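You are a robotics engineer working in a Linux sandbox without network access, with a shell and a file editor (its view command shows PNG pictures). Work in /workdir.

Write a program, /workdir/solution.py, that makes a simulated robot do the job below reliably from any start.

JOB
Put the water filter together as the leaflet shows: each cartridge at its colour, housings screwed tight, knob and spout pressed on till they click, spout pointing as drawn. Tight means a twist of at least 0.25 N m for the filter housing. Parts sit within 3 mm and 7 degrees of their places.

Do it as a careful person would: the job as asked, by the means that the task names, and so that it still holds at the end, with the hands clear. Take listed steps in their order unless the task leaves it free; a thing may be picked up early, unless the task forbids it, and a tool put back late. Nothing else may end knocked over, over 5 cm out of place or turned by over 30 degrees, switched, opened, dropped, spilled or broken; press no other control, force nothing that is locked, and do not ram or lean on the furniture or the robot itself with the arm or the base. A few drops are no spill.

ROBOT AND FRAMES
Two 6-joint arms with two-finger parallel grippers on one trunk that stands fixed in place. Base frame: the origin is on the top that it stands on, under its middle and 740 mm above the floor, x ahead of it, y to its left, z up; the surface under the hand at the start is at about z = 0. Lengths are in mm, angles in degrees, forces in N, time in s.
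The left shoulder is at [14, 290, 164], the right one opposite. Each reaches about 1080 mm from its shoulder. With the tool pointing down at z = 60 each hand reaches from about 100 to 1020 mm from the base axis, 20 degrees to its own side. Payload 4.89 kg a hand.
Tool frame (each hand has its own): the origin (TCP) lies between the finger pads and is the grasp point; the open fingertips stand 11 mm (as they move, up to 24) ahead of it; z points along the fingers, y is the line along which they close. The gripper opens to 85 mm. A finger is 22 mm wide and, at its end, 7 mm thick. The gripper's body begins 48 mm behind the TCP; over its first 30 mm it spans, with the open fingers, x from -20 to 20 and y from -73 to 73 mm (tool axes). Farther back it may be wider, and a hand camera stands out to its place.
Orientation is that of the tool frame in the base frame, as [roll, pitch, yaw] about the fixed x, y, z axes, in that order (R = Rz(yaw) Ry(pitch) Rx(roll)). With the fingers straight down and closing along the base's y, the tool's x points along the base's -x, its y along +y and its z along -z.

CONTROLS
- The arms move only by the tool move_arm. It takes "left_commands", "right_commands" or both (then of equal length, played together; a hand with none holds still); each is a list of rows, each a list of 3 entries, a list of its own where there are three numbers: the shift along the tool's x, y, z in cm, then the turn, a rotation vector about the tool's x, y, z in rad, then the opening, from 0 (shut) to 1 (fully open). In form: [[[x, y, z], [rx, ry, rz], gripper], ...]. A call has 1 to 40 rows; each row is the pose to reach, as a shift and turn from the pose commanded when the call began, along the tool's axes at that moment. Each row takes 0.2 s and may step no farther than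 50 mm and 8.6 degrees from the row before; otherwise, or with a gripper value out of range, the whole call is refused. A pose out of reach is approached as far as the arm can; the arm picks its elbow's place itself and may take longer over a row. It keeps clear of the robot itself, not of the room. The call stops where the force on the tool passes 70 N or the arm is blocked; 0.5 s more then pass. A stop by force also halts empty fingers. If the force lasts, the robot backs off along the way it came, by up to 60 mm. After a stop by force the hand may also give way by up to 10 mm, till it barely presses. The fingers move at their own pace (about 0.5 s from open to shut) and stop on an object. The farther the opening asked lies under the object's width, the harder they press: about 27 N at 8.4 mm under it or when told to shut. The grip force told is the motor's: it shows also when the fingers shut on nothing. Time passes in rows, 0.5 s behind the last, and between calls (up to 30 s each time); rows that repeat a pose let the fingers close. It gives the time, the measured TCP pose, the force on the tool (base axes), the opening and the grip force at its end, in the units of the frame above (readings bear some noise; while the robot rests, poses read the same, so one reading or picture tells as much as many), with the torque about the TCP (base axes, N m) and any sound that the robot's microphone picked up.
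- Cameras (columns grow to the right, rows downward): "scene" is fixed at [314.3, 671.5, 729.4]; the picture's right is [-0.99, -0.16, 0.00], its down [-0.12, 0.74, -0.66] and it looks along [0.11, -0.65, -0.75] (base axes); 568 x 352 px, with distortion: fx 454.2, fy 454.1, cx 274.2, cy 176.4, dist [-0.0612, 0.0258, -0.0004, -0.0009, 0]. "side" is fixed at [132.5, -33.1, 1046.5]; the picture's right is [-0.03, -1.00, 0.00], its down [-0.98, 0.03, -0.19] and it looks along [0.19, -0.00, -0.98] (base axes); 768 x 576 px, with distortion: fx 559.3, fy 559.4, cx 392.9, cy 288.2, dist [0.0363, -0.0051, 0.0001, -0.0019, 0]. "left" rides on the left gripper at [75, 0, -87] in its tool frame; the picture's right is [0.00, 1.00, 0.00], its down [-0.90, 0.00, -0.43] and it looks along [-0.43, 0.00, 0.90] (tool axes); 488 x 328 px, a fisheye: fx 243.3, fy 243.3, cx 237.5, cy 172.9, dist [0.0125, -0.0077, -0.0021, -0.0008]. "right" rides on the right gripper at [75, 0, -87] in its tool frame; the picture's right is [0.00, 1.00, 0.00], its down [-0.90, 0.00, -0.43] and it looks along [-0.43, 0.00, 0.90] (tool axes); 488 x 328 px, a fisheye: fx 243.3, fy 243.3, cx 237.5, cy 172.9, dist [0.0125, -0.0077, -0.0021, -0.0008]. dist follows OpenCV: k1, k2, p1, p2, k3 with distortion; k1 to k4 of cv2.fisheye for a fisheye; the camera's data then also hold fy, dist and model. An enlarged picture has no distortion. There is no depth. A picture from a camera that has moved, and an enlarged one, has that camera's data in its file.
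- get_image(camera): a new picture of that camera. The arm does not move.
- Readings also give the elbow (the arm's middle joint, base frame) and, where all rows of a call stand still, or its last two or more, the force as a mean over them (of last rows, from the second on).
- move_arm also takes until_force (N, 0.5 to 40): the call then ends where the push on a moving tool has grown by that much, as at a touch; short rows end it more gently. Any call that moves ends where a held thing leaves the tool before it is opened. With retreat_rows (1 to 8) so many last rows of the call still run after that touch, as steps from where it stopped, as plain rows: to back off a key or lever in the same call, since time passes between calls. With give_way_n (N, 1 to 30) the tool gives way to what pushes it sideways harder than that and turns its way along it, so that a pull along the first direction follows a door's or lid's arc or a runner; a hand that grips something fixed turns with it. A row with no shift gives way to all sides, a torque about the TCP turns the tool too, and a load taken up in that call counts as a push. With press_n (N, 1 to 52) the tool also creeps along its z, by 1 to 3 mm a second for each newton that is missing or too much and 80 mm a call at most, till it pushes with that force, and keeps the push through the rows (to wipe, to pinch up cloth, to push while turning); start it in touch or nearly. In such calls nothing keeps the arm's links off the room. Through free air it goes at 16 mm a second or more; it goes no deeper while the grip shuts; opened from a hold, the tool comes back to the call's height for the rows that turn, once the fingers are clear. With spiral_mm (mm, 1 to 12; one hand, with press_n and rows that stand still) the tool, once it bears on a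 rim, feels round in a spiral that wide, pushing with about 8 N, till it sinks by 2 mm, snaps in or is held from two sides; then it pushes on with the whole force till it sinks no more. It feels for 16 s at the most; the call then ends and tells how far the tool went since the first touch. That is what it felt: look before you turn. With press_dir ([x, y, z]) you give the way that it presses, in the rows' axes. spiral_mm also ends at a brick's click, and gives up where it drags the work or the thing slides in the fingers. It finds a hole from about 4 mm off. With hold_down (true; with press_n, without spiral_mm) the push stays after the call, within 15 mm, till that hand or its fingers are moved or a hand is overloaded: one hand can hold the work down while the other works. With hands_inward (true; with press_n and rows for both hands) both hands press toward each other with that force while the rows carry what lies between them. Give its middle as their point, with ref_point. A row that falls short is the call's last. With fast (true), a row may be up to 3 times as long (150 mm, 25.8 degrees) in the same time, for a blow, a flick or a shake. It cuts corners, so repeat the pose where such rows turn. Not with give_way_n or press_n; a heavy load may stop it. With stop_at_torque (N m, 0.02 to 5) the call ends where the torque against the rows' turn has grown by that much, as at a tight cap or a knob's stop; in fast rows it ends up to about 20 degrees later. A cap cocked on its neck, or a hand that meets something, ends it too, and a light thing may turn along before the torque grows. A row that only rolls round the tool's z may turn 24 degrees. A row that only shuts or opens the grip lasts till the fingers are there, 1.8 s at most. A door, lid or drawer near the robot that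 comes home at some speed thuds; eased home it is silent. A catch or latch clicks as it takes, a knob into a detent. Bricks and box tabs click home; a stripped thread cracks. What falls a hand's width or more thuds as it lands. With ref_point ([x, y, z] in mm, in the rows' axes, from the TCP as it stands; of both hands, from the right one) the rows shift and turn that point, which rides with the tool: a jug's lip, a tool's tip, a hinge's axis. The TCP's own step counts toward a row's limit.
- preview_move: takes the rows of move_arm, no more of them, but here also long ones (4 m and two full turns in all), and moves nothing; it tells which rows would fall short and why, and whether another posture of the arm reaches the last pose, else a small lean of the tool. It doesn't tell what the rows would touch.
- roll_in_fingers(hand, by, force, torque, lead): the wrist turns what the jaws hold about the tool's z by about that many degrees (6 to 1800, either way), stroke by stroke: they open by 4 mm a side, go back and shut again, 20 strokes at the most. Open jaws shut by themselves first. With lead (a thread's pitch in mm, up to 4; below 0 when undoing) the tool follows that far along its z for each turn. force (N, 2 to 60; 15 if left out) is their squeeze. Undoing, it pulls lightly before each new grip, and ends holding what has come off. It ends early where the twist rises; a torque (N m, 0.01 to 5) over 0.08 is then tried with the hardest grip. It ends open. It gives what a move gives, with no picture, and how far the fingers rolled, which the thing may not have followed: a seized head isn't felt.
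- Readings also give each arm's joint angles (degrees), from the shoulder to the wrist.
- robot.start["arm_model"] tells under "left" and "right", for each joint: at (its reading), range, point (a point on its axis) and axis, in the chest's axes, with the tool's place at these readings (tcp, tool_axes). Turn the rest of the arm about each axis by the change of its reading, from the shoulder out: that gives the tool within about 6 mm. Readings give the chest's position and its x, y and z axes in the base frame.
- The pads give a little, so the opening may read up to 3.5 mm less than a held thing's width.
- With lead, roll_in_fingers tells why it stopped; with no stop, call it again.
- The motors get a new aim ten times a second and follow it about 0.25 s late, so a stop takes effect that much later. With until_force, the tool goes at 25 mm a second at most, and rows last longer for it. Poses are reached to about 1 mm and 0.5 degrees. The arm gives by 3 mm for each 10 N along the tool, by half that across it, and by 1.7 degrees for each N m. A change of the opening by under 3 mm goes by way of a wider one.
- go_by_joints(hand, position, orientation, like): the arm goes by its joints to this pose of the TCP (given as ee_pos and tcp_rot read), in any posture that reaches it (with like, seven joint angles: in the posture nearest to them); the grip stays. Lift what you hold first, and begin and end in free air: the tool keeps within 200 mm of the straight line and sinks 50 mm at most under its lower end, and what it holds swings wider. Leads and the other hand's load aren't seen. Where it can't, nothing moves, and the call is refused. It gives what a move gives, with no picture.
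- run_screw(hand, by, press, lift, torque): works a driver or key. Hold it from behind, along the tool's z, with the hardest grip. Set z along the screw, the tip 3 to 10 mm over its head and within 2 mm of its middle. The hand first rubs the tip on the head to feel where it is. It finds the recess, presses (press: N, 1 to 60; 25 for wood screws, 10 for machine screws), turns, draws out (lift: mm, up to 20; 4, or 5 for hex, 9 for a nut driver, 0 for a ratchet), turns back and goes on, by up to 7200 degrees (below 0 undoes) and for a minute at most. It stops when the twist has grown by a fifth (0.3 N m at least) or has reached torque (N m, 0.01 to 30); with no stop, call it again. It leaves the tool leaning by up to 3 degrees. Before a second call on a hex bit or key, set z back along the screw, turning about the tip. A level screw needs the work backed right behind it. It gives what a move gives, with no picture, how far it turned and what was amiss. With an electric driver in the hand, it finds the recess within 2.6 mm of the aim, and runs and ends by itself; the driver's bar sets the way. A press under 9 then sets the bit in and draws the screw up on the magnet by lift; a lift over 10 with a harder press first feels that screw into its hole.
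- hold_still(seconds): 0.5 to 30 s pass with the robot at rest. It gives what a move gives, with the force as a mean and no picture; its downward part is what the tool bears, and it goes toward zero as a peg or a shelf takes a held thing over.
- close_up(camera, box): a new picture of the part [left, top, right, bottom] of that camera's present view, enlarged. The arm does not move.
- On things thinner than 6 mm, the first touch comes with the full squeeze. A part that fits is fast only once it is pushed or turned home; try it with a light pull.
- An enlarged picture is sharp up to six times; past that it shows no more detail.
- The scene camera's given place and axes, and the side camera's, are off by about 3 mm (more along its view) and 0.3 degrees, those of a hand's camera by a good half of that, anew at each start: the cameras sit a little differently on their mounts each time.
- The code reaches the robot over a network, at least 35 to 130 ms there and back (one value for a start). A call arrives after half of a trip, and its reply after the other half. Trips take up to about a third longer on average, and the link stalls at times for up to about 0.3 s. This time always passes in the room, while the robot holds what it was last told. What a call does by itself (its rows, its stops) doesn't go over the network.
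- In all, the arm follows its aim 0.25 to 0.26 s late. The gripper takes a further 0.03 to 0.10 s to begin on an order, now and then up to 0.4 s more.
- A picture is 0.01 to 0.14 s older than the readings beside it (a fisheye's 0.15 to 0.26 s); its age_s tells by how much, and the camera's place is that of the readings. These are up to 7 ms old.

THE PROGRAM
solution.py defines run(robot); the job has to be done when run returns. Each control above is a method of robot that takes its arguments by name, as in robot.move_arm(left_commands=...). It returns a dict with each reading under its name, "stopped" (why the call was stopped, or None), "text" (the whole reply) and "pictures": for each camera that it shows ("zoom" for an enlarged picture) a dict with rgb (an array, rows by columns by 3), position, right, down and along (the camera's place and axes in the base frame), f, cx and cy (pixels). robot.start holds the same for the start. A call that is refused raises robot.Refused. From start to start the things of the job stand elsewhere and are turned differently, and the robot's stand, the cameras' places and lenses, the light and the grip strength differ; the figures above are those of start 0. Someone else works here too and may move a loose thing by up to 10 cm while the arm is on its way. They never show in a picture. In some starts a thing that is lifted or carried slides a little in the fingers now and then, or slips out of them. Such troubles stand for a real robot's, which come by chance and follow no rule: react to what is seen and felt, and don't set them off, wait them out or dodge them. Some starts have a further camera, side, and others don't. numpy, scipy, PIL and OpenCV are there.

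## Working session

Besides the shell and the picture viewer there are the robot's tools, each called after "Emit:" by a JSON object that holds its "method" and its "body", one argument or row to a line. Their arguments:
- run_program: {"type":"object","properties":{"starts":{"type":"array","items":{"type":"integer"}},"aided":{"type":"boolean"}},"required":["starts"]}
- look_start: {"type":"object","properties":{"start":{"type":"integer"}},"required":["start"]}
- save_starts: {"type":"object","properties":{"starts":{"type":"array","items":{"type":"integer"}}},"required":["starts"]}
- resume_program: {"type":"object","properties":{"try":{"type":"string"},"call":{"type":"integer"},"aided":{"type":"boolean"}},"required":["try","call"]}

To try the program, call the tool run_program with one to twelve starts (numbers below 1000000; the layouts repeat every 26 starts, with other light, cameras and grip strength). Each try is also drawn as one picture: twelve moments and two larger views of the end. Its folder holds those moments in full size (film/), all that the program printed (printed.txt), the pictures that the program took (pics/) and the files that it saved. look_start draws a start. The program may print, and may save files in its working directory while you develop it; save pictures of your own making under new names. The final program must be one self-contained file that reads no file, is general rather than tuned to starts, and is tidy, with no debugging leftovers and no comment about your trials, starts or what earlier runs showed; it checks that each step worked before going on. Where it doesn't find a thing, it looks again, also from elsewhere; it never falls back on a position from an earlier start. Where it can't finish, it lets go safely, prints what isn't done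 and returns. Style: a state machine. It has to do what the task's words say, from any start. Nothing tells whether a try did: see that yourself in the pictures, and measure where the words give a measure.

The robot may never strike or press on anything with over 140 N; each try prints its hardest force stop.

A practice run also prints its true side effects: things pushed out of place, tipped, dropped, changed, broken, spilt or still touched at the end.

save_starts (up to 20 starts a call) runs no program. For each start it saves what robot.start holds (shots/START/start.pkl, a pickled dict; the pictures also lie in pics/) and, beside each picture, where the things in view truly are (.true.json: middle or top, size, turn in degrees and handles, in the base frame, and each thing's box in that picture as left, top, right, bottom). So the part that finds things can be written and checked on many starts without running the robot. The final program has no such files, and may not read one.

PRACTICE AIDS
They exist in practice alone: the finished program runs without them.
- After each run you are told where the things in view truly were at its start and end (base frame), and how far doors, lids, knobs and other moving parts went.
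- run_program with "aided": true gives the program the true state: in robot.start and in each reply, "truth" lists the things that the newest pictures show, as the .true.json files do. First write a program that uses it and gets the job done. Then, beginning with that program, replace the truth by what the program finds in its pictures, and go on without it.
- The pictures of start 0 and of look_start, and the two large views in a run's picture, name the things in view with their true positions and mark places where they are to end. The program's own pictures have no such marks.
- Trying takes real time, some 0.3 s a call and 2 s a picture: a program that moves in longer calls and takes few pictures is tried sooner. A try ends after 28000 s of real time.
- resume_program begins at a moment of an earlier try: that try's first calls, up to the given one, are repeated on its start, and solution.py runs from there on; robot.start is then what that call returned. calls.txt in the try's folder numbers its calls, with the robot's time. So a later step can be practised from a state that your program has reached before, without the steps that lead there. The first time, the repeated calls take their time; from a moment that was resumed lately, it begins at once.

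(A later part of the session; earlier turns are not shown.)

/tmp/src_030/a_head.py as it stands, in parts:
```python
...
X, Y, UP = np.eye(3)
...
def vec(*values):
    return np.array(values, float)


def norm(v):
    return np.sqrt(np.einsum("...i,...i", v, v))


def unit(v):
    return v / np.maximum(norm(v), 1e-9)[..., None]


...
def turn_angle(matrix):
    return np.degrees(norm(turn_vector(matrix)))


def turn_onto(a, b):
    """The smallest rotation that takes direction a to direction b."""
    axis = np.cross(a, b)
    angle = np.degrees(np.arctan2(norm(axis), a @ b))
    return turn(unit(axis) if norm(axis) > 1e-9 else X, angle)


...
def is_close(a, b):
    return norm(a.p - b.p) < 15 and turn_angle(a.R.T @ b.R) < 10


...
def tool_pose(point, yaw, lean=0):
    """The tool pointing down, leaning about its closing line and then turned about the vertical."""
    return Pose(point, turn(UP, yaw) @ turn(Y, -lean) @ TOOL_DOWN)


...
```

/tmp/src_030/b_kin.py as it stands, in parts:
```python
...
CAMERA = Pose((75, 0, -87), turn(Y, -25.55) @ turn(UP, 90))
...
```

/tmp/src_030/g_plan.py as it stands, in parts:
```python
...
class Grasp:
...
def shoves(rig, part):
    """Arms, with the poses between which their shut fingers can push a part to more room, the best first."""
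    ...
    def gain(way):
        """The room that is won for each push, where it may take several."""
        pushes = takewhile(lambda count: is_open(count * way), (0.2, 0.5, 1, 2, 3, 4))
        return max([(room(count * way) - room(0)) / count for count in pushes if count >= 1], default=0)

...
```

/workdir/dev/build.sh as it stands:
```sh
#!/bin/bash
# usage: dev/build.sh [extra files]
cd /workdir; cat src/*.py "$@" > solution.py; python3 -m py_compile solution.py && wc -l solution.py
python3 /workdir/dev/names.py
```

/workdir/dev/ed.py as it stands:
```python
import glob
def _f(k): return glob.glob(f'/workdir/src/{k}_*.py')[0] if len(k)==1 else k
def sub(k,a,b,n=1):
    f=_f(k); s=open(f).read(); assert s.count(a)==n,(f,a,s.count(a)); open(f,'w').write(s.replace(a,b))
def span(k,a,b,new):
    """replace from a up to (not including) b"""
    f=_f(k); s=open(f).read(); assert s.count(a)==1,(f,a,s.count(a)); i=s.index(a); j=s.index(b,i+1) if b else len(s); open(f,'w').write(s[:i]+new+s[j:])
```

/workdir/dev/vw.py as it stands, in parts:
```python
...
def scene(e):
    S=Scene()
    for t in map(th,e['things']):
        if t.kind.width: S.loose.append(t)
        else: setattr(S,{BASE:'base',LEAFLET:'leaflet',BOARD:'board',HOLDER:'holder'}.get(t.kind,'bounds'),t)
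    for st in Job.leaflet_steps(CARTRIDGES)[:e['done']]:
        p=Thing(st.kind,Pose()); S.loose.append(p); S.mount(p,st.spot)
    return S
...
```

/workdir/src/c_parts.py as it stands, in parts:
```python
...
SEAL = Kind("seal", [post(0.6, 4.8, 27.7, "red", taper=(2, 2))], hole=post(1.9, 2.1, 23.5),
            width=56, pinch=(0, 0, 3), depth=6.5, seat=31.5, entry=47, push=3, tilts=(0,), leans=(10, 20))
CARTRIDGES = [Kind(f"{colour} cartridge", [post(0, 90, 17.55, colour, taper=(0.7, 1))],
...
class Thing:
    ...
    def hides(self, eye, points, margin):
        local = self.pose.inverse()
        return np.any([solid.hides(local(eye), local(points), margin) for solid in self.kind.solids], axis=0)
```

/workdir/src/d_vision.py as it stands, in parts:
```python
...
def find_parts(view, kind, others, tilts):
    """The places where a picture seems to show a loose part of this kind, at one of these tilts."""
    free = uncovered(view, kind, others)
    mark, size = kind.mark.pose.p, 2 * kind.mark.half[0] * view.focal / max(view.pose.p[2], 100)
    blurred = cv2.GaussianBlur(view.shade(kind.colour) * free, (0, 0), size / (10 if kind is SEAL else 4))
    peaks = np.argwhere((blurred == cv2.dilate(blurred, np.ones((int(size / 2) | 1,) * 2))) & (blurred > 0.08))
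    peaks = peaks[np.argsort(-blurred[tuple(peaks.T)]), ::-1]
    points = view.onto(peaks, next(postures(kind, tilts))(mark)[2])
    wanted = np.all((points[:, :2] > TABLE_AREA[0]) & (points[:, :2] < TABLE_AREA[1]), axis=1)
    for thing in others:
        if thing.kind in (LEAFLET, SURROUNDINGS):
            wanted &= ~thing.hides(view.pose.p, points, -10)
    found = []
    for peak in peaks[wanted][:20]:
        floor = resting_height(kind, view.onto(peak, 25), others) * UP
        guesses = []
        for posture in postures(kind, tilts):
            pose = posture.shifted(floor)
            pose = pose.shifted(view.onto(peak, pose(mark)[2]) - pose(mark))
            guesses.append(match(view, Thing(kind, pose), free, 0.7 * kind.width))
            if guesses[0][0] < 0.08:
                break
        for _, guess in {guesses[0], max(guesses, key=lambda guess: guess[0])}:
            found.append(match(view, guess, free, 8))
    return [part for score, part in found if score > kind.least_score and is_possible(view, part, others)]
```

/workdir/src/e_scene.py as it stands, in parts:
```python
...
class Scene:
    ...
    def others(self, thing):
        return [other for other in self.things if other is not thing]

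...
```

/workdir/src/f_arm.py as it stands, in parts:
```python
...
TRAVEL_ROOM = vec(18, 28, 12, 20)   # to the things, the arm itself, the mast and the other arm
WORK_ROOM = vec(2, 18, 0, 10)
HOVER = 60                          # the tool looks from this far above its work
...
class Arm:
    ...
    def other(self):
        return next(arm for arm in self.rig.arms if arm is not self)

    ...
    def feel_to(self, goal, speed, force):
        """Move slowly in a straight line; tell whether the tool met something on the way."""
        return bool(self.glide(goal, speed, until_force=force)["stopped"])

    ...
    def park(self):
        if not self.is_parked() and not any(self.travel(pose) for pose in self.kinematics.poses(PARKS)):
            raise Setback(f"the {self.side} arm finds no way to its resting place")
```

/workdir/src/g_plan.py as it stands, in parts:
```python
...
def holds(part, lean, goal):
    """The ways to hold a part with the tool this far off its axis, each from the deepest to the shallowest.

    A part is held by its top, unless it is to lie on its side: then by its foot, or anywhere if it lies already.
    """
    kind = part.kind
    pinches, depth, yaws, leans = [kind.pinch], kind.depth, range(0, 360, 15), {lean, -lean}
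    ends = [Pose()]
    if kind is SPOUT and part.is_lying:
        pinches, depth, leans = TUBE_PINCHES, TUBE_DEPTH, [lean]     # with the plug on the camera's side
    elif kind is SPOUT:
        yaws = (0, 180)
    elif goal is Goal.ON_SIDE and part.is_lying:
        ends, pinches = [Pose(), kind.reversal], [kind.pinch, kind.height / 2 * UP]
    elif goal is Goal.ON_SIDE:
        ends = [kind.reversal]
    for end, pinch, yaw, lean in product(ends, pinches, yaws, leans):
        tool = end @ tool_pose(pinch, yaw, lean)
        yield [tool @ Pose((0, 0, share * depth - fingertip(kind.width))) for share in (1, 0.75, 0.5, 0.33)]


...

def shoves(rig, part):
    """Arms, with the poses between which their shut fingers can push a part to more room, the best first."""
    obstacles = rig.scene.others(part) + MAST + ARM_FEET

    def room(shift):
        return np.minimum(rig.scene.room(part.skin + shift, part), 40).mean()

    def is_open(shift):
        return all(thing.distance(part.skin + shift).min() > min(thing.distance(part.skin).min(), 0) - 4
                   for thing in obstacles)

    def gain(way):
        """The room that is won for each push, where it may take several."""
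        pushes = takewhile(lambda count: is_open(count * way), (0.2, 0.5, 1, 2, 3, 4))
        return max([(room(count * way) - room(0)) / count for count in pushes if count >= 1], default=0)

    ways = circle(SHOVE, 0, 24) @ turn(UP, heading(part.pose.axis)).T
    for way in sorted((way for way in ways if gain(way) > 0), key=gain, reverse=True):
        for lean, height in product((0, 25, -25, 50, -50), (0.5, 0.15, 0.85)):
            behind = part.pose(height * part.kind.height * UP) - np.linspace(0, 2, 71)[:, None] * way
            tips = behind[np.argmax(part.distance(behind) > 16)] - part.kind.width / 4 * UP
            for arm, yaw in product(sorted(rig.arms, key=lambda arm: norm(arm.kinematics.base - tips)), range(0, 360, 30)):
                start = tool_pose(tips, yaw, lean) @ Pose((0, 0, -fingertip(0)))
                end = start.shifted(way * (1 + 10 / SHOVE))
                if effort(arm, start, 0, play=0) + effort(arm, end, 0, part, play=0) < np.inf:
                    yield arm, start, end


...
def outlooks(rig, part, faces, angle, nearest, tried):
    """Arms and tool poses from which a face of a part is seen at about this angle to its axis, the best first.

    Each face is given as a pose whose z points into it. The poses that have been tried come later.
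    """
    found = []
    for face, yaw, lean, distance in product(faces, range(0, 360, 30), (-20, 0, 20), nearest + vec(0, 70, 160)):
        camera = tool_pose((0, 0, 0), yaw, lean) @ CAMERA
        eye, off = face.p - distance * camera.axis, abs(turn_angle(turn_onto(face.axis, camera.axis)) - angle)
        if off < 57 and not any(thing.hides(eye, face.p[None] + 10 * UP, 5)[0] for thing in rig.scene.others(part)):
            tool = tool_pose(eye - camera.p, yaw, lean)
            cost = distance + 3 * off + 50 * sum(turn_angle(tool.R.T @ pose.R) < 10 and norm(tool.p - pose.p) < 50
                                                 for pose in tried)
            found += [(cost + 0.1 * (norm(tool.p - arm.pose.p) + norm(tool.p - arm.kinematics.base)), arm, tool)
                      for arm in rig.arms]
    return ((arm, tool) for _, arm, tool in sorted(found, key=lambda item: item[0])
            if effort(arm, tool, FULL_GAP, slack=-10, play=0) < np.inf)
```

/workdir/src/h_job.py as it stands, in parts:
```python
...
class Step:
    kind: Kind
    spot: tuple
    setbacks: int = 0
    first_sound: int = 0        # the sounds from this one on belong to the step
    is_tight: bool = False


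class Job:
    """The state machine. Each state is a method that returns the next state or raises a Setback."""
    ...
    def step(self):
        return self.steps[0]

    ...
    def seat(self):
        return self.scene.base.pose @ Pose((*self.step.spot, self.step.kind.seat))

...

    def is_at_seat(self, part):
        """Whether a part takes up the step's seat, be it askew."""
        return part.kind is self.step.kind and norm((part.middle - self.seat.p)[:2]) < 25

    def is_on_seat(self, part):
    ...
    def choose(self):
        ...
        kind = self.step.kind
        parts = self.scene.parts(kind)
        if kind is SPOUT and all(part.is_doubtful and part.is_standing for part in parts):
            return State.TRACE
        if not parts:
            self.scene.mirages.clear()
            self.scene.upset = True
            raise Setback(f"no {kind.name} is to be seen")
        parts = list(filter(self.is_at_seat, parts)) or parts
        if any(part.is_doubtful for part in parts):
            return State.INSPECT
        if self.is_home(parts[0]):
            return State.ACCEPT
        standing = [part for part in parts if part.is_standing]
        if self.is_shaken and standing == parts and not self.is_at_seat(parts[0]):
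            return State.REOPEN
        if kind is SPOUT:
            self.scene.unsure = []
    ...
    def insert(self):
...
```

```bash
cd /workdir; sed -n 301,560p src/h_job.py
```

```text
        scene.unsure = [Thing(ANY_SPOUT, Pose(foot)) for foot in stands]
        for count, place in enumerate([*stands, *(np.mean(stands, axis=0) + circle(200, 0, 6))], start=1):
            view = self.look_at(None, [Pose((*place[:2], 70), TOOL_DOWN)], 15, nearest=290)
            if not view:
                continue
            if count == 1:
                scene.find_base([view])
                if self.find_on_seat([self.arm.zoom(view, self.seat.p + np.r_[circle(66, 140), [25 * UP]])]):
                    return State.CHOOSE
            if count == 2 and self.find_in_holder(self.arm, view):
                return State.CHOOSE
            zoom = self.arm.zoom(view, place * (1, 1, 0) + circle(230, 0))
            found = fit_fallen_spout([zoom], place, 170, scene.things)
            part = Thing(SPOUT, found.pose, is_doubtful=True)
            best = max(best, (found.support - scene.distrust(part), part), key=lambda item: item[0])
            if best[0] > FALLEN_SUPPORT + 0.07:
                break
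        if not best[1]:
            raise Setback("no spout is to be seen")
        scene.loose.append(best[1])
        return State.CHOOSE

    def inspect(self):
        """Look at a part that may have fallen: how it rests, and which of its ends has the hole."""
        scene, kind = self.scene, self.step.kind
        part = next(part for part in scene.parts(kind) if part.is_doubtful)
        part.is_doubtful = False
        top, around = [Pose(part.middle, TOOL_DOWN)], np.r_[part.middle + circle(kind.height / 2 + 30, 0), part.skin]
        zooms = []
        for angle in (45, 0):
            view = self.look_at(part, top, angle)
            if view:
                zooms.append(self.arm.zoom(view, around))
        if kind is SPOUT and not view:
            scene.dismiss(part)
            raise Setback("no camera gets a close look at what seems to be the spout")
        if view and not scene.identify(part, view, zooms):
            raise Setback(f"the {kind.name} is not where it seemed to be")
        if kind is KNOB or kind in CARTRIDGES:
            if part.is_lying:
                view = self.look_at(part, [part.pose, part.reversed_pose])
            if view:
                part.pose = min(part.pose, part.reversed_pose, key=lambda end: norm(end.p - view.pose.p))
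                zoom = self.arm.zoom(view, part.pose(circle(kind.width / 2, 0)))
                end = fit([zoom], part, (2, 2, 0, 0, 0, 0), 4, scene.others(part)).pose
                part.pose = part.pose if has_hole(zoom, end, kind.width / 2) else part.reversed_pose
        return State.CHOOSE

    def shove(self):
        """Push a part that no grasp reaches away from what hems it in."""
        kind = self.step.kind
        for part in self.scene.parts(kind):
            part.bumps, part.is_doubtful, self.scene.upset = 0, True, True
            fresh = (shove for shove in shoves(self.rig, part) if not any(is_close(shove[1], p) for p in self.tried))
            for self.arm, start, end in islice(fresh, 10 * (not part.is_standing)):
                self.arm.other.park()
                self.arm.opening = 0
                if self.arm.travel(start.raised(HOVER), then=[start, end, end.raised(HOVER)]):
                    self.tried.append(start)
                    self.scene.loose.remove(part)
                    if not self.arm.feel_to(start, speed=25, force=4):
                        self.arm.feel_to(end, speed=20, force=4)
                    self.arm.glide(self.arm.aim.raised(HOVER), speed=40)
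                    self.step.setbacks += 0.5
                    return State.SURVEY
        raise Setback(f"no hand can reach the {kind.name}")

    def aim(self):
        """Look at the part from close by, and find its place exactly."""
        scene, part, expected = self.scene, self.grip.part, self.grip.tool
        view = self.arm.look()
        if part.kind is SEAL:
            scene.board = scene.find_stand([view], BOARD, scene.board) or scene.board
        if part.kind is SPOUT:
            scene.holder = scene.find_stand([view], HOLDER, scene.holder) or scene.holder
        elif part.is_standing and not self.is_at_seat(part):
            scene.follow([view])
        if is_close(self.grip.tool, expected) and not part.is_doubtful:
            if view.shows(view.project(part.middle)) and not scene.measure(part, view, self.arm.closer(view, part)):
                raise Setback(f"the {part.kind.name} is not where it was seen")
            tool = self.grip.tool
            is_free = effort(self.arm, tool, part.kind.width, part, slack=2) < np.inf
            if is_close(tool, expected) and is_free and not self.arm.refusal([tool]):
                return State.GRASP
        self.step.setbacks += 0.25
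        return State.CHOOSE

    def grasp(self):
        arm, part, tool = self.arm, self.grip.part, self.grip.tool
        arm.glide(tool.raised(HOVER * 0.8), speed=80)
        if arm.feel_to(tool, speed=25, force=4):
            if norm(arm.pose.p - tool.p) > 4:
                part.bumps += 1
                raise Setback(f"the fingers met something on their way to the {part.kind.name}")
            arm.glide(arm.aim.raised(2))
        arm.set_fingers(part.kind.width - SQUEEZE)
        self.scene.loose.remove(part)
        if abs(arm.gap - part.kind.width) > 4:
            self.scene.upset = True
            raise Setback(f"the fingers did not close on the {part.kind.name}")
        held = arm.pose.inverse() @ part.pose
        arm.load = Thing(part.kind, held.shifted(-held(self.grip.hold.p)[1] * Y))
        if self.is_on_seat(part) and self.foot < part.kind.entry and part.kind in (HOUSING, KNOB, SPOUT):
            if not self.points_aside(part):
                return State.SCREW if part.kind is HOUSING else State.CLICK
            if arm.feel_to(arm.aim.raised(15), speed=5, force=25):
                raise Setback("the spout points aside and does not come off again")
        arm.glide(arm.aim.raised(HOVER * 0.8), speed=60)
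        return State.CARRY

    def carry(self):
        arm, part, goal, hold = self.arm, self.grip.part, self.grip.goal, self.arm.load.pose.inverse()
        arm.other.park()
        poses = [pose for _, pose in placings(arm, part, hold, goal, self.seat, slack=3)[:8]]
        if goal is not Goal.SEAT and effort(arm, part.pose @ hold, part.kind.width, slack=3) < np.inf:
            poses.append(part.pose)
        for pose in poses:
            tool, rise = pose @ hold, self.passing_height - pose.p[2] if goal is Goal.SEAT else HOVER
            if arm.travel(tool.raised(rise), then=[tool, tool @ BACK_OFF if self.holds_tube else tool.raised(HOVER)]):
                return State.SET_DOWN if goal is not Goal.SEAT else State.INSERT if self.holds_tube else State.ALIGN
        raise Setback(f"there is no way to take the {self.step.kind.name} along")

    def set_down(self):
        """Lower the part onto what is under it, and leave it there."""
        arm = self.arm
        arm.feel_to(arm.aim.raised(-arm.held[0].skin[:, 2].min() - 10), speed=12, force=3)
        held = arm.held[0]
        self.scene.loose.append(Thing(held.kind, held.pose.raised(-held.skin[:, 2].min()), is_doubtful=True))
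        self.scene.upset = True
        self.step.setbacks += 0.5
        self.let_go()
        return State.CHOOSE

    def align(self):
        """See the held part and the base in one picture, and bring the part over its seat."""
        arm = self.arm
        for _ in range(4):
            view = arm.look()
            if not arm.find_load(view):
                raise Setback(f"the {self.step.kind.name} is not to be made out in the fingers")
            if not self.scene.find_base([view], arm.held):
                raise Setback("the base is not where it was")
            goal = self.over_seat(self.passing_height)
            off = norm((goal.p - arm.pose.p)[:2]) + turn_angle(goal.R.T @ arm.pose.R)
            if off > 25:
                self.step.setbacks += 0.25
                return State.CARRY
            if off < 3:
                break
            arm.glide(goal, speed=60)
        return State.INSERT

    def insert(self):
        arm, kind = self.arm, self.step.kind
        arm.glide(self.over_seat(self.passing_height - 6), speed=60)
        if kind is HOUSING and arm.feel_to(self.over_seat(kind.entry + 10), speed=25, force=3):
            raise Setback("the housing does not pass over the cartridge")
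        if kind is SEAL:
            arm.feel_to(self.over_seat(kind.entry + 6), speed=25, force=3)
        if not arm.feel_to(self.over_seat(kind.seat - 6), speed=10, force=3):
            raise Setback(f"the {kind.name} meets nothing where its seat should be")
        if self.holds_tube:
            return State.PROBE
        if kind is SEAL and hand_bottom(arm.pose, arm.gap) < kind.seat + 2:
            return State.RELEASE    # the fingertips are down, and it drops the rest of the way
        if self.foot > kind.entry - (1.3 if kind is HOUSING else 6):
            arm.press(max(kind.push, 8), spiral_mm=4)
        if kind is HOUSING:
            is_coaxial = arm.load.pose.tilt > 178.5 and norm(arm.load.pose(kind.pinch)[:2]) < 1.5
            return State.SCREW if is_coaxial else State.RELEASE
        if self.foot > kind.entry - 6:
            raise Setback(f"the {kind.name} does not find its seat")
        return State.CLICK if kind in (KNOB, SPOUT) else State.RELEASE

    def probe(self):
        """Feel for the socket touch by touch: held by its tube, the spout would swing if it were rubbed on the rim."""
        arm, touches, rim = self.arm, [], SPOUT.entry
        for _ in range(25):
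            touches.append(arm.held[0].pose.p - self.seat.p * (1, 1, 0))
            rim = max(rim, self.foot)
            if self.foot < rim - 11:
                return State.SET_DOWN
            aside = likeliest_hole(np.array(touches))
            arm.glide(arm.pose.raised(rim + 4 - self.foot), speed=30)
            arm.glide(self.over_seat(rim + 4).shifted(aside), speed=30, rest=1)
            arm.feel_to(self.over_seat(SPOUT.seat - 6).shifted(aside), speed=10, force=3)
        raise Setback("the spout does not find its socket")

    def screw(self):
        arm = self.arm
        arm.press(HOUSING.push)
        arm.relax()
        arm.load = None
        for _ in range(3):
            reply = self.rig.call("roll_in_fingers", hand=arm.side, by=1500, force=20, torque=TIGHT, lead=PITCH)
            if reply["stopped"]:
                break
        arm.opening = arm.gap
        arm.track()
        self.step.is_tight = "torque asked for" in reply["text"]
        return State.RELEASE

    def click(self):
        """Press the knob or the spout home."""
        for share in (1, 1.3):
            if not self.has_clicked:
                self.arm.press(share * self.step.kind.push)
        return State.RELEASE

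    def release(self):
        self.let_go()
        return State.CHECK

    def check(self):
        view = self.arm.look()
        if not self.scene.find_base([view], [Thing(self.step.kind, self.seat)]):
            raise Setback("the base is not where it was")
        if not self.find_on_seat([self.arm.closer(view, Thing(self.step.kind, self.seat))]):
            self.scene.upset = True
            raise Setback(f"the {self.step.kind.name} is not to be seen on its seat")
        if not self.is_home(self.scene.loose[-1]):
            self.step.setbacks += 1
        return State.CHOOSE

    def recover(self):
        """Draw the hand clear, with its load if it still has it, and look afresh."""
        arm, self.is_shaken = self.arm, self.is_shaken or self.scene.upset
        if not arm.load and arm.opening < self.step.kind.width + 5:
            arm.set_fingers(self.step.kind.width + FINGER_PLAY)
        if arm.pose.p[2] < 260:
            arm.withdraw()
        if self.grip:
            self.tried.append(self.grip.tool)
            self.grip.setbacks += 1
        for part in self.scene.parts(SPOUT) if self.step.kind is SPOUT else ():
            part.is_doubtful = True
        if not arm.load or self.grip.setbacks % 3 == 2:
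            return State.SURVEY
        if self.grip.setbacks % 3 == 0 and self.grip.goal is Goal.SEAT:
            self.grip.goal = self.table_goal
        return State.CARRY

    def finish(self):
        """Put down what is still held, and take the hands clear."""
        arm = self.arm
        if arm.load:
            self.grip.goal = self.table_goal
            with suppress(Setback):
                self.carry()
        if arm.load:
            self.set_down()
        arm.park()
        arm.other.park()
        return State.END


def run(robot):
    Job(robot).run()
```

```bash
cd /workdir; cat dev/debug.py | head -120; cat dev/x_drop.py dev/x_cfg.py; cat runs/031_start89/printed.txt | head -40
```

```text
import pickle as _pickle, time as _time, traceback as _tb
np.set_printoptions(precision=1, suppress=True, linewidth=200)
_LOG = open('log.txt', 'w'); _VIEWS = []; _S = dict(t0=_time.time(), job=None, state='', n=0, truth=[])
_PEND = []
def _log(*a):
    if _PEND: print(*max(_PEND, key=lambda p: p[1])[2], '(%d)' % len(_PEND), file=_LOG); _PEND.clear()
    if a: print(*a, file=_LOG, flush=True)
_STD = ('time_s', 'left_', 'right_', 'chest ', 'left joints', 'right joints')
_call = Rig.call
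def _dcall(self, control, **kw):
    _S['n'] += 1
    try: r = _call(self, control, **kw)
    except self.robot.Refused as e:
        _log('   #%d REFUSED' % _S['n'], control, str(e)[:200]); raise
    if r.get('truth'): _S['truth'] = r['truth']
    ex = ' | '.join(l for l in r['text'].split('\n') if not l.startswith(_STD)).replace("the force on the tool changed by as much as was asked; the commanded pose now lies on the row's line, as far along as the tool got", 'touch')
    opts = {k: v for k, v in kw.items() if not k.endswith('commands') and k != 'press_dir'}
    if control in ('move_arm', 'roll_in_fingers', 'hold_still'):
        k = kw.get('hand') or ('left' if 'left_commands' in kw else 'right')
        _log('   #%d %s%d' % (_S['n'], k[0], len(kw.get(k + '_commands', ''))), opts or '', r[k + '_ee_pos'], r[k + '_tcp_rot'], 'F', r[k + '_ft_force'], 'Mz', r[k + '_moment'][2], 'gap', r[k + '_finger_gap'], ex[:400])
    elif control == 'preview_move' and 'every row' not in r['text']: _log('   #%d preview' % _S['n'], ex[:300])
    return r
Rig.call = _dcall
_look = Arm.look
def _dlook(self, box=None):
    if not box: _S['truth'] = []
    v = _look(self, box); J = _S['job']; v.index = len(_VIEWS)
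    ser = lambda t: (t.kind.name, t.pose.p.copy(), t.pose.R.copy())
    _VIEWS.append(dict(state=_S['state'], side=self.side, call=_S['n'], done=11 - len(J.steps), rgb=v.rgb.astype(np.uint8), truth=_S['truth'],
        view={k: (x.p, x.R) if isinstance(x, Pose) else x for k, x in v.__dict__.items() if k not in ('rgb', 'light', 'shades')},
        things=[ser(t) for t in J.scene.things], load=self.load and ser(self.load), fits=[]))
    _log('   #%d look %d' % (_S['n'], v.index))
    return v
Arm.look = _dlook
def _note(v, kind, guess, f, held, extra=''):
    P = v.tool @ f.pose if held else f.pose
    _VIEWS[v.index]['fits'].append((kind.name, P.p, P.R, f.support, held))
    key = {'yellow': 'sediment', 'black': 'carbon', 'green': 'mineral'}.get(kind.name.split()[0], kind.name)
    mid = P((27.5, 0, 81) if kind is SPOUT else (0, 8.5, 32) if key == 'base' else (0, 0, kind.height / 2))
    tr = [t for t in _VIEWS[v.index]['truth'] if t['name'].replace('cartridge', '').strip().endswith(key)]
    t = min(tr, key=lambda t: norm(mid - t['centre']), default=None)
    if _S['state'] != 'survey' or kind is SPOUT or f.support > .3 and kind.width:
        if _PEND and _PEND[0][0] != (kind.name, extra[:1]): _log()
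        _PEND.append(((kind.name, extra[:1]), f.support, ('     fit v%d %s%s sup %.2f ev %.0f at %s moved %s turned %.1f' % (v.index, kind.name, ' HELD' * held, f.support, f.evidence, P.p, f.pose.p - guess.p, turn_angle(f.pose.R @ guess.R.T)),
         'err %s tilt %.1f/%s' % (mid - t['centre'], P.tilt, t['tilt']) if t else '', extra)))
_fit, _best_fit = fit, best_fit
def fit(views, thing, spread, reach, others=(), held=False, **kw):
    f = _fit(views, thing, spread, reach, others, held, **kw)
    if not _S.get('quiet'): _note(views[-1], thing.kind, thing.pose, f, held, 'mount %s' % f.mount_error.p if kw else '')
    return f
def best_fit(views, kind, guesses, spread, reach, others=(), held=False):
    _S['quiet'] = True; f = _best_fit(views, kind, guesses, spread, reach, others, held); _S['quiet'] = False
    _note(views[-1], kind, guesses[0], f, held); return f
_fs = fit_spout
def fit_spout(views, guesses, others):
    _S['quiet'] = True; f = _fs(views, guesses, others); _S['quiet'] = False
    _note(views[-1], SPOUT, guesses[0], Fit(f.pose, support=f.support + 0), False, 'yaw %.0f' % heading(f.pose.R[:, 0])); return f
_hd = has_hole
def has_hole(v, end, r):
    d = _hd(v, end, r); _log('     hole v%d %d' % (v.index, d)); return d
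def _wrap(name):
    inner = getattr(Job, name)
    def state(self):
        _S['state'] = name
        _log('%s %s t=%.0f real=%.0f #%d' % (name.upper(), '[%d %s sb%s]' % (11 - len(self.steps), self.step.kind.name, self.step.setbacks) if self.steps else '', self.rig.reply['time_s'], _time.time() - _S['t0'], _S['n']))
        try: out = inner(self)
        except Exception as e:
            _log('!!!', name, type(e).__name__, e); raise
        if name == 'survey': _log('     scene', '; '.join('%s%s %s' % (t.kind.name[:9], ' LYING' * int(t.is_lying), t.pose.p.round()) for t in self.scene.things[1:]))
        if name == 'inspect': _log('     parts', '; '.join('%s tilt %.0f axis %.0f' % (t.middle.round(), t.pose.tilt, heading(t.pose.axis)) for t in self.scene.parts(self.step.kind)))
        if name == 'choose' and out is State.AIM: _log('     grasp', self.arm.side, self.grip.goal.name, 'slant %.0f cost %.0f' % (slant(self.grip.tool), self.grip.cost), self.grip.tool.p)
        return out
    setattr(Job, name, state)
for _s in State:
    if _s is not State.END: _wrap(_s.name.lower())
def run(robot):
    J = _S['job'] = Job(robot)
    try:
        if '_setup' in globals(): _setup(J)
        J.run()
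    except Exception: _log(_tb.format_exc()); print(_tb.format_exc()[-600:])
    finally:
        _pickle.dump(_VIEWS, open('views.pkl', 'wb')); print('t', J.rig.reply['time_s'], 'real', round(_time.time() - _S['t0']), 'calls', _S['n'])


def _setup(J):
    import zlib
    rng = np.random.default_rng(zlib.crc32(J.rig.robot.start['pictures']['scene']['rgb'].tobytes()) + _SALT)
    plan = _PLANS[rng.integers(len(_PLANS))]
    def steps(c):
        S = {'s': [Step(SEAL, n) for n in NECKS], 'c': [Step(*p) for p in zip(c, NECKS)], 'h': [Step(HOUSING, n) for n in NECKS],
             'k': [Step(KNOB, STEM)], 'p': [Step(SPOUT, SOCKET)]}
        return [s for k in plan for s in S[k.lower()]]
    Job.leaflet_steps = staticmethod(steps); J.steps = steps(CARTRIDGES)
    complete = J.scene.complete; ALL = [SEAL] * 3 + CARTRIDGES + [HOUSING] * 3 + [KNOB, SPOUT]
    J.scene.complete = lambda views, kinds: complete(views, kinds if J.arm.is_calibrated or J.arm.other.is_calibrated else ALL)
    letter = lambda k: 'S' if k is SEAL else 'H' if k is HOUSING else 'K' if k is KNOB else 'P' if k is SPOUT else 'C'
    done = []; follow = Arm.follow; print('plan', plan); _S['plan'] = plan
    def follow2(arm, poses):
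        if not arm.load or done.count(id(J.step)) >= (_DROPS if J.step.kind is SPOUT else 1) or letter(J.step.kind) not in plan or J.holds_tube: return follow(arm, poses)
        done.append(id(J.step)); _KEEP.append(J.step)
        k = 0 if rng.random() < _AT_START else int(rng.integers(max(1, len(poses) - _LAST), len(poses) + 1))
        if k: follow(arm, poses[:k])
        a = rng.uniform(0, 6.3); tip = rng.uniform(4, 16) if J.step.kind is not KNOB else rng.uniform(10, 32)
        arm.glide(Pose(arm.aim.p, turn(vec(np.cos(a), np.sin(a), 0), tip) @ arm.aim.R))
        _log('DROP', J.step.kind.name, 'at', arm.held[0].pose.p, 'row', k, 'of', len(poses)); print('DROP', J.step.kind.name, arm.held[0].pose.p.round())
        arm.opening = arm.load.kind.width + 8
        arm.rig.call('move_arm', **arm.rows([arm.aim] * 3, arm.opening))
        arm.load = None; J.scene.upset = True; arm.track()
        raise Setback('dropped on purpose')
    Arm.follow = follow2
_KEEP = []
_SALT, _PLANS, _DROPS, MOST_SETBACKS, _LAST, _AT_START = 3, ['SCH','sCH','scH'], 1, 8, 3, 0.0
plan sCH
DROP yellow cartridge [385. 238.  89.]
carry: dropped on purpose
DROP black cartridge [414. 112. 121.]
carry: dropped on purpose
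DROP green cartridge [416.  42.  82.]
carry: dropped on purpose
Not done: the green cartridge at (50, 0) on the base.
Not done: the housing at (-120, 0) on the base.
Not done: the housing at (-35, 0) on the base.
Not done: the housing at (50, 0) on the base.
t 2036.7 real 3682 calls 1033
```

```bash
cd /workdir; grep -n "force" runs/031_start90/log.txt | head -10; cat runs/031_start90/printed.txt | head -30; ls runs/031_start90
```

```text
63:   #75 l10 {'until_force': 4} [259.8, 90.4, 35.5] [180.0, -0.1, -105.0] F [0.0, 0.1, 0.4] Mz 0.0 gap 74.3 
118:   #127 r10 {'until_force': 4} [408.3, 151.5, 58.6] [179.9, 0.1, -119.6] F [0.4, -1.0, 0.3] Mz -0.02 gap 74.0 
133:   #136 r4 {'until_force': 3} [405.2, 151.5, 69.9] [-178.9, 16.2, -179.8] F [0.1, -0.5, -0.6] Mz -0.01 gap 55.8 
134:   #137 r14 {'until_force': 3} [405.5, 151.0, 62.2] [-178.9, 16.1, -179.8] F [-0.9, -0.3, -0.8] Mz -0.01 gap 55.8 stopped in row 6 (right hand): touch
157:   #149 r10 {'until_force': 4} [258.1, 15.7, 35.3] [179.7, 0.2, -105.0] F [-0.4, 1.0, 0.1] Mz 0.02 gap 73.9 
208:   #203 r10 {'until_force': 4} [260.0, 164.6, 34.6] [179.9, -0.1, -90.1] F [0.1, 0.0, -0.1] Mz -0.01 gap 74.7 
223:   #212 r5 {'until_force': 3} [403.6, 66.3, 69.9] [179.7, -1.2, -179.3] F [0.3, -0.1, -0.3] Mz -0.02 gap 55.7 
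224:   #213 r14 {'until_force': 3} [404.0, 66.5, 51.8] [179.7, -1.3, -179.3] F [0.1, 0.4, -0.7] Mz -0.01 gap 55.7 stopped in row 12 (right hand): touch
243:   #223 r10 {'until_force': 4} [192.5, 2.1, 19.3] [-180.0, 0.0, -164.8] F [-1.0, 0.4, 0.0] Mz 0.03 gap 74.0 
244:   #224 r1  [192.4, 2.1, 20.4] [-180.0, -0.1, -164.8] F [-0.1, 0.2, 1.1] Mz 0.01 gap 56.8 stops so far: 1, the hardest at 70 N | stopped in row 1 (right hand): the force on the tool passed its limit at 70 N (the readings are from after the stop); the commanded pose is now the measured one
plan SCH
DROP seal [406. 146.  80.]
carry: dropped on purpose
DROP seal [375.  60. 109.]
carry: dropped on purpose
grasp: the right arm did not get to its goal: stopped in row 1 (right hand): the force on the tool passed its limit at 70 N (the readings are from after the stop); the commanded pose is now the measured one
DROP seal [383. -10. 113.]
carry: dropped on purpose
shove: no hand can reach the seal
shove: no hand can reach the seal
shove: no hand can reach the seal
shove: no hand can reach the seal
shove: no hand can reach the seal
shove: no hand can reach the seal
shove: no hand can reach the seal
Not done: the seal at (50, 0) on the base.
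Not done: the yellow cartridge at (-120, 0) on the base.
Not done: the black cartridge at (-35, 0) on the base.
Not done: the green cartridge at (50, 0) on the base.
Not done: the housing at (-120, 0) on the base.
Not done: the housing at (-35, 0) on the base.
Not done: the housing at (50, 0) on the base.
t 1270.6 real 2553 calls 563
calls.txt
film
film.png
log.txt
pics
printed.txt
solution.py
views.pkl
```

```bash
cd /workdir; sed -n 232,246p runs/031_start90/log.txt | cut -c1-250; echo; for f in runs/0[23]*/log.txt; do grep -A1 -E "until_force': 4\} \[[-0-9.]+, [-0-9.]+, (1[5-9]|2[0-3])\.[0-9]\] .* gap 7[345]" $f | grep -v '^--' | cut -c1-150 | sed "s|^|$(echo $f | cut -d/ -f2) |"; done | head -50
```

```text
CHOOSE [3 seal sb1] t=399 real=726 #217
ACCEPT [3 seal sb1] t=399 real=726 #217
CHOOSE [4 seal sb0] t=399 real=726 #217
   #219 r8  [192.3, 1.8, 79.4] [179.9, 0.1, -165.3] F [0.3, -0.9, 0.0] Mz -0.01 gap 74.0 
     grasp right SEAT slant 0 cost 60 [191.9   1.6  20. ]
AIM [4 seal sb0] t=403 real=736 #219
   #220 look 46
     fit v46 seal board sup 0.50 ev 42 at [259.1  90.3   0. ] moved [-1.2  3.4  0. ] turned 0.2 err [0.1 0.3 0. ] tilt 0.0/0  (2)
     fit v46 seal sup 0.92 ev 51 at [193.    2.1  -0.6] moved [1.  0.4 0. ] turned 0.0 err [-0.   0.1 -0.2] tilt 0.0/180  (1)
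GRASP [4 seal sb0] t=403 real=743 #221
   #222 r1  [192.7, 1.7, 67.6] [-180.0, -0.1, -164.8] F [-0.2, -0.1, 0.1] Mz 0.0 gap 74.0 
   #223 r10 {'until_force': 4} [192.5, 2.1, 19.3] [-180.0, 0.0, -164.8] F [-1.0, 0.4, 0.0] Mz 0.03 gap 74.0 
   #224 r1  [192.4, 2.1, 20.4] [-180.0, -0.1, -164.8] F [-0.1, 0.2, 1.1] Mz 0.01 gap 56.8 stops so far: 1, the hardest at 70 N | stopped in row 1 (right hand): the force on the tool passed its limit at 70 N (the readings are from after the stop); the
!!! grasp Setback the right arm did not get to its goal: stopped in row 1 (right hand): the force on the tool passed its limit at 70 N (the readings are from after the stop); the commanded pose is now the measured one
RECOVER [4 seal sb1] t=409 real=747 #224

028_start79    #157 l10 {'until_force': 4} [294.7, -42.1, 20.1] [-179.0, 2.7, 136.1] F [-0.1, -0.1, -0.3] Mz -0.01 gap 74.0 
028_start79    #158 l1  [294.7, -42.0, 21.2] [-179.3, 2.6, 136.2] F [0.5, 0.9, 3.9] Mz 0.01 gap 54.6 
029_start24    #185 l10 {'until_force': 4} [277.9, 274.1, 21.9] [177.5, -7.7, -179.1] F [0.1, 0.3, 0.3] Mz -0.01 gap 74.3 
029_start24    #186 l1  [277.9, 274.2, 22.8] [177.8, -7.6, -179.2] F [-1.6, 0.3, 3.9] Mz 0.0 gap 54.5 
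030_start89    #303 l10 {'until_force': 4} [384.1, 401.0, 20.0] [179.7, 1.6, -104.9] F [-1.2, 0.4, 0.7] Mz -0.01 gap 74.1 
030_start89    #304 l1  [384.0, 400.9, 20.3] [179.9, 1.4, -104.9] F [0.1, -0.6, 3.2] Mz -0.01 gap 55.5 
030_start89    #326 l10 {'until_force': 4} [384.3, 440.3, 21.0] [179.9, 0.1, -34.1] F [-0.2, -0.2, -0.1] Mz -0.01 gap 74.3 
030_start89    #327 l1  [384.1, 440.3, 20.9] [180.0, -0.1, -34.1] F [0.2, -0.4, 0.3] Mz 0.01 gap 55.2 
030_start89    #349 l10 {'until_force': 4} [386.8, 441.8, 21.1] [179.2, -0.6, 114.5] F [1.0, -0.3, 0.2] Mz 0.0 gap 74.0 
030_start89    #350 l1  [386.8, 441.8, 21.0] [179.2, -0.6, 114.5] F [-1.5, -0.4, -0.9] Mz 0.02 gap 54.7 
030_start89    #374 l10 {'until_force': 4} [383.9, 440.0, 20.6] [179.6, 0.0, -75.2] F [-0.7, -0.9, -0.8] Mz 0.01 gap 74.3 
030_start89    #375 l1  [384.6, 440.1, 20.6] [179.7, 0.0, -75.2] F [-1.2, 0.1, -0.9] Mz 0.01 gap 55.2 
031_start83    #230 r10 {'until_force': 4} [135.6, 118.2, 19.7] [179.7, 2.1, -110.0] F [0.3, 0.6, -0.1] Mz -0.03 gap 74.7 
031_start83    #231 r1  [135.3, 118.1, 20.8] [179.8, 2.5, -110.0] F [0.4, 0.1, 2.7] Mz -0.04 gap 55.1 
031_start90    #223 r10 {'until_force': 4} [192.5, 2.1, 19.3] [-180.0, 0.0, -164.8] F [-1.0, 0.4, 0.0] Mz 0.03 gap 74.0 
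031_start90    #224 r1  [192.4, 2.1, 20.4] [-180.0, -0.1, -164.8] F [-0.1, 0.2, 1.1] Mz 0.01 gap 56.8 stops so far: 1, the hardest at 70 N | stopped in row 1 (rig
031_start90    #273 r10 {'until_force': 4} [193.4, 1.9, 20.3] [-179.9, 0.1, -15.1] F [-0.6, 0.1, 0.0] Mz 0.0 gap 74.6 stops so far: 1, the hardest at 70 N
031_start90    #274 r1  [193.4, 2.0, 20.3] [-179.9, 0.1, -15.1] F [0.4, 0.7, 0.2] Mz 0.04 gap 54.9 stops so far: 1, the hardest at 70 N
```

```bash
cd /workdir; grep -nE "^(SURVEY|CHOOSE|INSPECT|SHOVE|AIM|GRASP|REOPEN|RECOVER|SET_DOWN)|parts|grasp|DROP|!!!" runs/031_start89/log.txt | awk '/DROP green/{f=1} f' | cut -c1-150 | head -60
```

```text
453:DROP green cartridge at [416.   41.6  81.5] row 12 of 12
455:!!! carry Setback dropped on purpose
456:RECOVER [7 green cartridge sb1] t=593 real=1137 #362
458:SURVEY [7 green cartridge sb1] t=595 real=1139 #364
467:CHOOSE [7 green cartridge sb1] t=603 real=1173 #373
468:INSPECT [7 green cartridge sb1] t=603 real=1173 #373
482:     parts [477.  10.  18.] tilt 90 axis 91
483:CHOOSE [7 green cartridge sb1] t=630 real=1223 #386
484:SHOVE [7 green cartridge sb1] t=630 real=1280 #386
489:SURVEY [7 green cartridge sb1.5] t=665 real=1353 #391
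515:CHOOSE [7 green cartridge sb1.5] t=738 real=1519 #431
516:INSPECT [7 green cartridge sb1.5] t=738 real=1519 #431
531:     parts [480.  71.  18.] tilt 90 axis 97
532:CHOOSE [7 green cartridge sb1.5] t=769 real=1570 #445
533:SHOVE [7 green cartridge sb1.5] t=769 real=1580 #445
539:SURVEY [7 green cartridge sb2.0] t=800 real=1611 #452
562:CHOOSE [7 green cartridge sb2.0] t=844 real=1715 #482
563:INSPECT [7 green cartridge sb2.0] t=844 real=1715 #482
577:     parts [483. 134.  18.] tilt 90 axis 93
578:CHOOSE [7 green cartridge sb2.0] t=872 real=1757 #495
579:SHOVE [7 green cartridge sb2.0] t=872 real=1778 #495
586:SURVEY [7 green cartridge sb2.5] t=905 real=1824 #503
609:CHOOSE [7 green cartridge sb2.5] t=954 real=1965 #533
610:INSPECT [7 green cartridge sb2.5] t=954 real=1965 #533
625:     parts [483. 171.  18.] tilt 90 axis 90
626:CHOOSE [7 green cartridge sb2.5] t=989 real=2026 #548
627:SHOVE [7 green cartridge sb2.5] t=989 real=2046 #548
633:SURVEY [7 green cartridge sb3.0] t=1018 real=2079 #554
656:CHOOSE [7 green cartridge sb3.0] t=1065 real=2199 #584
657:INSPECT [7 green cartridge sb3.0] t=1065 real=2199 #584
672:     parts [483. 170.  18.] tilt 90 axis 91
673:CHOOSE [7 green cartridge sb3.0] t=1098 real=2233 #599
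674:SHOVE [7 green cartridge sb3.0] t=1098 real=2245 #599
679:SURVEY [7 green cartridge sb3.5] t=1123 real=2271 #604
708:CHOOSE [7 green cartridge sb3.5] t=1194 real=2415 #644
709:INSPECT [7 green cartridge sb3.5] t=1194 real=2415 #644
722:     parts [484. 171.  18.] tilt 90 axis 91
723:CHOOSE [7 green cartridge sb3.5] t=1221 real=2461 #656
724:SHOVE [7 green cartridge sb3.5] t=1221 real=2486 #656
730:SURVEY [7 green cartridge sb4.0] t=1251 real=2518 #663
753:CHOOSE [7 green cartridge sb4.0] t=1299 real=2609 #693
754:INSPECT [7 green cartridge sb4.0] t=1299 real=2609 #693
768:     parts [484. 170.  18.] tilt 90 axis 91
769:CHOOSE [7 green cartridge sb4.0] t=1328 real=2644 #707
770:SHOVE [7 green cartridge sb4.0] t=1328 real=2656 #707
775:SURVEY [7 green cartridge sb4.5] t=1352 real=2680 #712
804:CHOOSE [7 green cartridge sb4.5] t=1422 real=2803 #752
805:INSPECT [7 green cartridge sb4.5] t=1422 real=2803 #752
818:     parts [484. 171.  18.] tilt 90 axis 90
819:CHOOSE [7 green cartridge sb4.5] t=1448 real=2839 #764
820:SHOVE [7 green cartridge sb4.5] t=1448 real=2848 #764
827:SURVEY [7 green cartridge sb5.0] t=1479 real=2880 #772
836:CHOOSE [7 green cartridge sb5.0] t=1488 real=2900 #781
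837:INSPECT [7 green cartridge sb5.0] t=1488 real=2900 #781
851:     parts [487. 172.  18.] tilt 90 axis 94
852:CHOOSE [7 green cartridge sb5.0] t=1513 real=2933 #795
853:SHOVE [7 green cartridge sb5.0] t=1513 real=2945 #795
858:SURVEY [7 green cartridge sb5.5] t=1536 real=2966 #800
867:CHOOSE [7 green cartridge sb5.5] t=1545 real=2984 #809
868:INSPECT [7 green cartridge sb5.5] t=1545 real=2984 #809
```

```bash
cd /workdir; rm -rf /tmp/src_031; cp -r src /tmp/src_031; cat > /tmp/e1.py <<'EOF'
import sys; sys.path.insert(0,'/workdir/dev')
from ed import *
sub('c', "width=56, pinch=(0, 0, 3), depth=6.5,", "width=56, pinch=(0, 0, 4.3), depth=7.8,")
sub('g', "for share in (1, 0.75, 0.5, 0.33)]", "for share in (1, 0.75, 0.55, 0.3)]")
sub('f', "WORK_ROOM = vec(2, 18, 0, 10)", "WORK_ROOM = vec(1, 18, 0, 10)")
span('g', "    found = []\n    for face, yaw, lean, distance in", "            tool = tool_pose(eye - camera.p", '''    found, marks = [], np.array([face.p for face in faces]) + 10 * UP
    screens = [thing for thing in rig.scene.others(part) if thing.distance(marks).max() > 8]
    for (face, mark), yaw, lean, back in product(zip(faces, marks), range(0, 360, 30), (-20, 0, 20), (0, 70, 160)):
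        camera, distance = tool_pose((0, 0, 0), yaw, lean) @ CAMERA, nearest + back
        eye, off = face.p - distance * camera.axis, abs(turn_angle(turn_onto(face.axis, camera.axis)) - angle)
        if off < 57 and not any(thing.hides(eye, mark[None], 5)[0] for thing in screens):
''')
sub('g', '''def shoves(rig, part):
    """Arms, with the poses between which their shut fingers can push a part to more room, the best first."""
''', '''def shoves(rig, part, blocked):
    """Arms, with the poses between which their shut fingers can push a part to more room, the best first.

    `blocked` lists the directions in which it has been felt not to move.
    """
''')
sub('g', '''    for way in sorted((way for way in ways if gain(way) > 0), key=gain, reverse=True):
''', '''    ways = [way for way in ways if gain(way) > 0 and all(unit(way) @ other < 0.8 for other in blocked)]
    for way in sorted(ways, key=gain, reverse=True):
''')
sub('h', '''    is_tight: bool = False

''', '''    is_tight: bool = False
    blocked: tuple = ()         # directions in which the part could not be shoved

''')
span('h', "            fresh = (shove for shove in shoves", "                self.arm.other.park()\n                self.arm.opening = 0", '''            options = shoves(self.rig, part, self.step.blocked)
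            fresh = (option for option in options if not any(is_close(option[1], pose) for pose in self.tried))
            for self.arm, start, end in islice(fresh, 10 * (not part.is_standing)):
''')
sub('h', '''                    if not self.arm.feel_to(start, speed=25, force=4):
                        self.arm.feel_to(end, speed=20, force=4)
''', '''                    if not self.arm.feel_to(start, speed=25, force=4) and self.arm.feel_to(end, speed=20, force=4):
                        self.step.blocked += (unit(end.p - start.p),)
''')
sub('h', '''        parts = list(filter(self.is_at_seat, parts)) or parts
''', '''        nearest = min(parts, key=self.off_seat)
        parts = [nearest] if self.off_seat(nearest) < kind.width else parts     # it would be in the others' way
''')
sub('h', '''    def is_at_seat(self, part):
        """Whether a part takes up the step's seat, be it askew."""
        return part.kind is self.step.kind and norm((part.middle - self.seat.p)[:2]) < 25
''', '''    def off_seat(self, part):
        return norm((part.middle - self.seat.p)[:2])

    def is_at_seat(self, part):
        """Whether a part takes up the step's seat, be it askew."""
        return part.kind is self.step.kind and self.off_seat(part) < 25
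''')
EOF
python3 /tmp/e1.py; echo "_SALT, _PLANS, _DROPS, MOST_SETBACKS, _LAST, _AT_START = 5, ['S'], 1, 6, 4, 0.0" > dev/x_cfg.py; dev/build.sh dev/debug.py dev/x_drop.py dev/x_cfg.py
```

```text
2330 solution.py
unused globals []
unused methods []
unknown attrs set()
```

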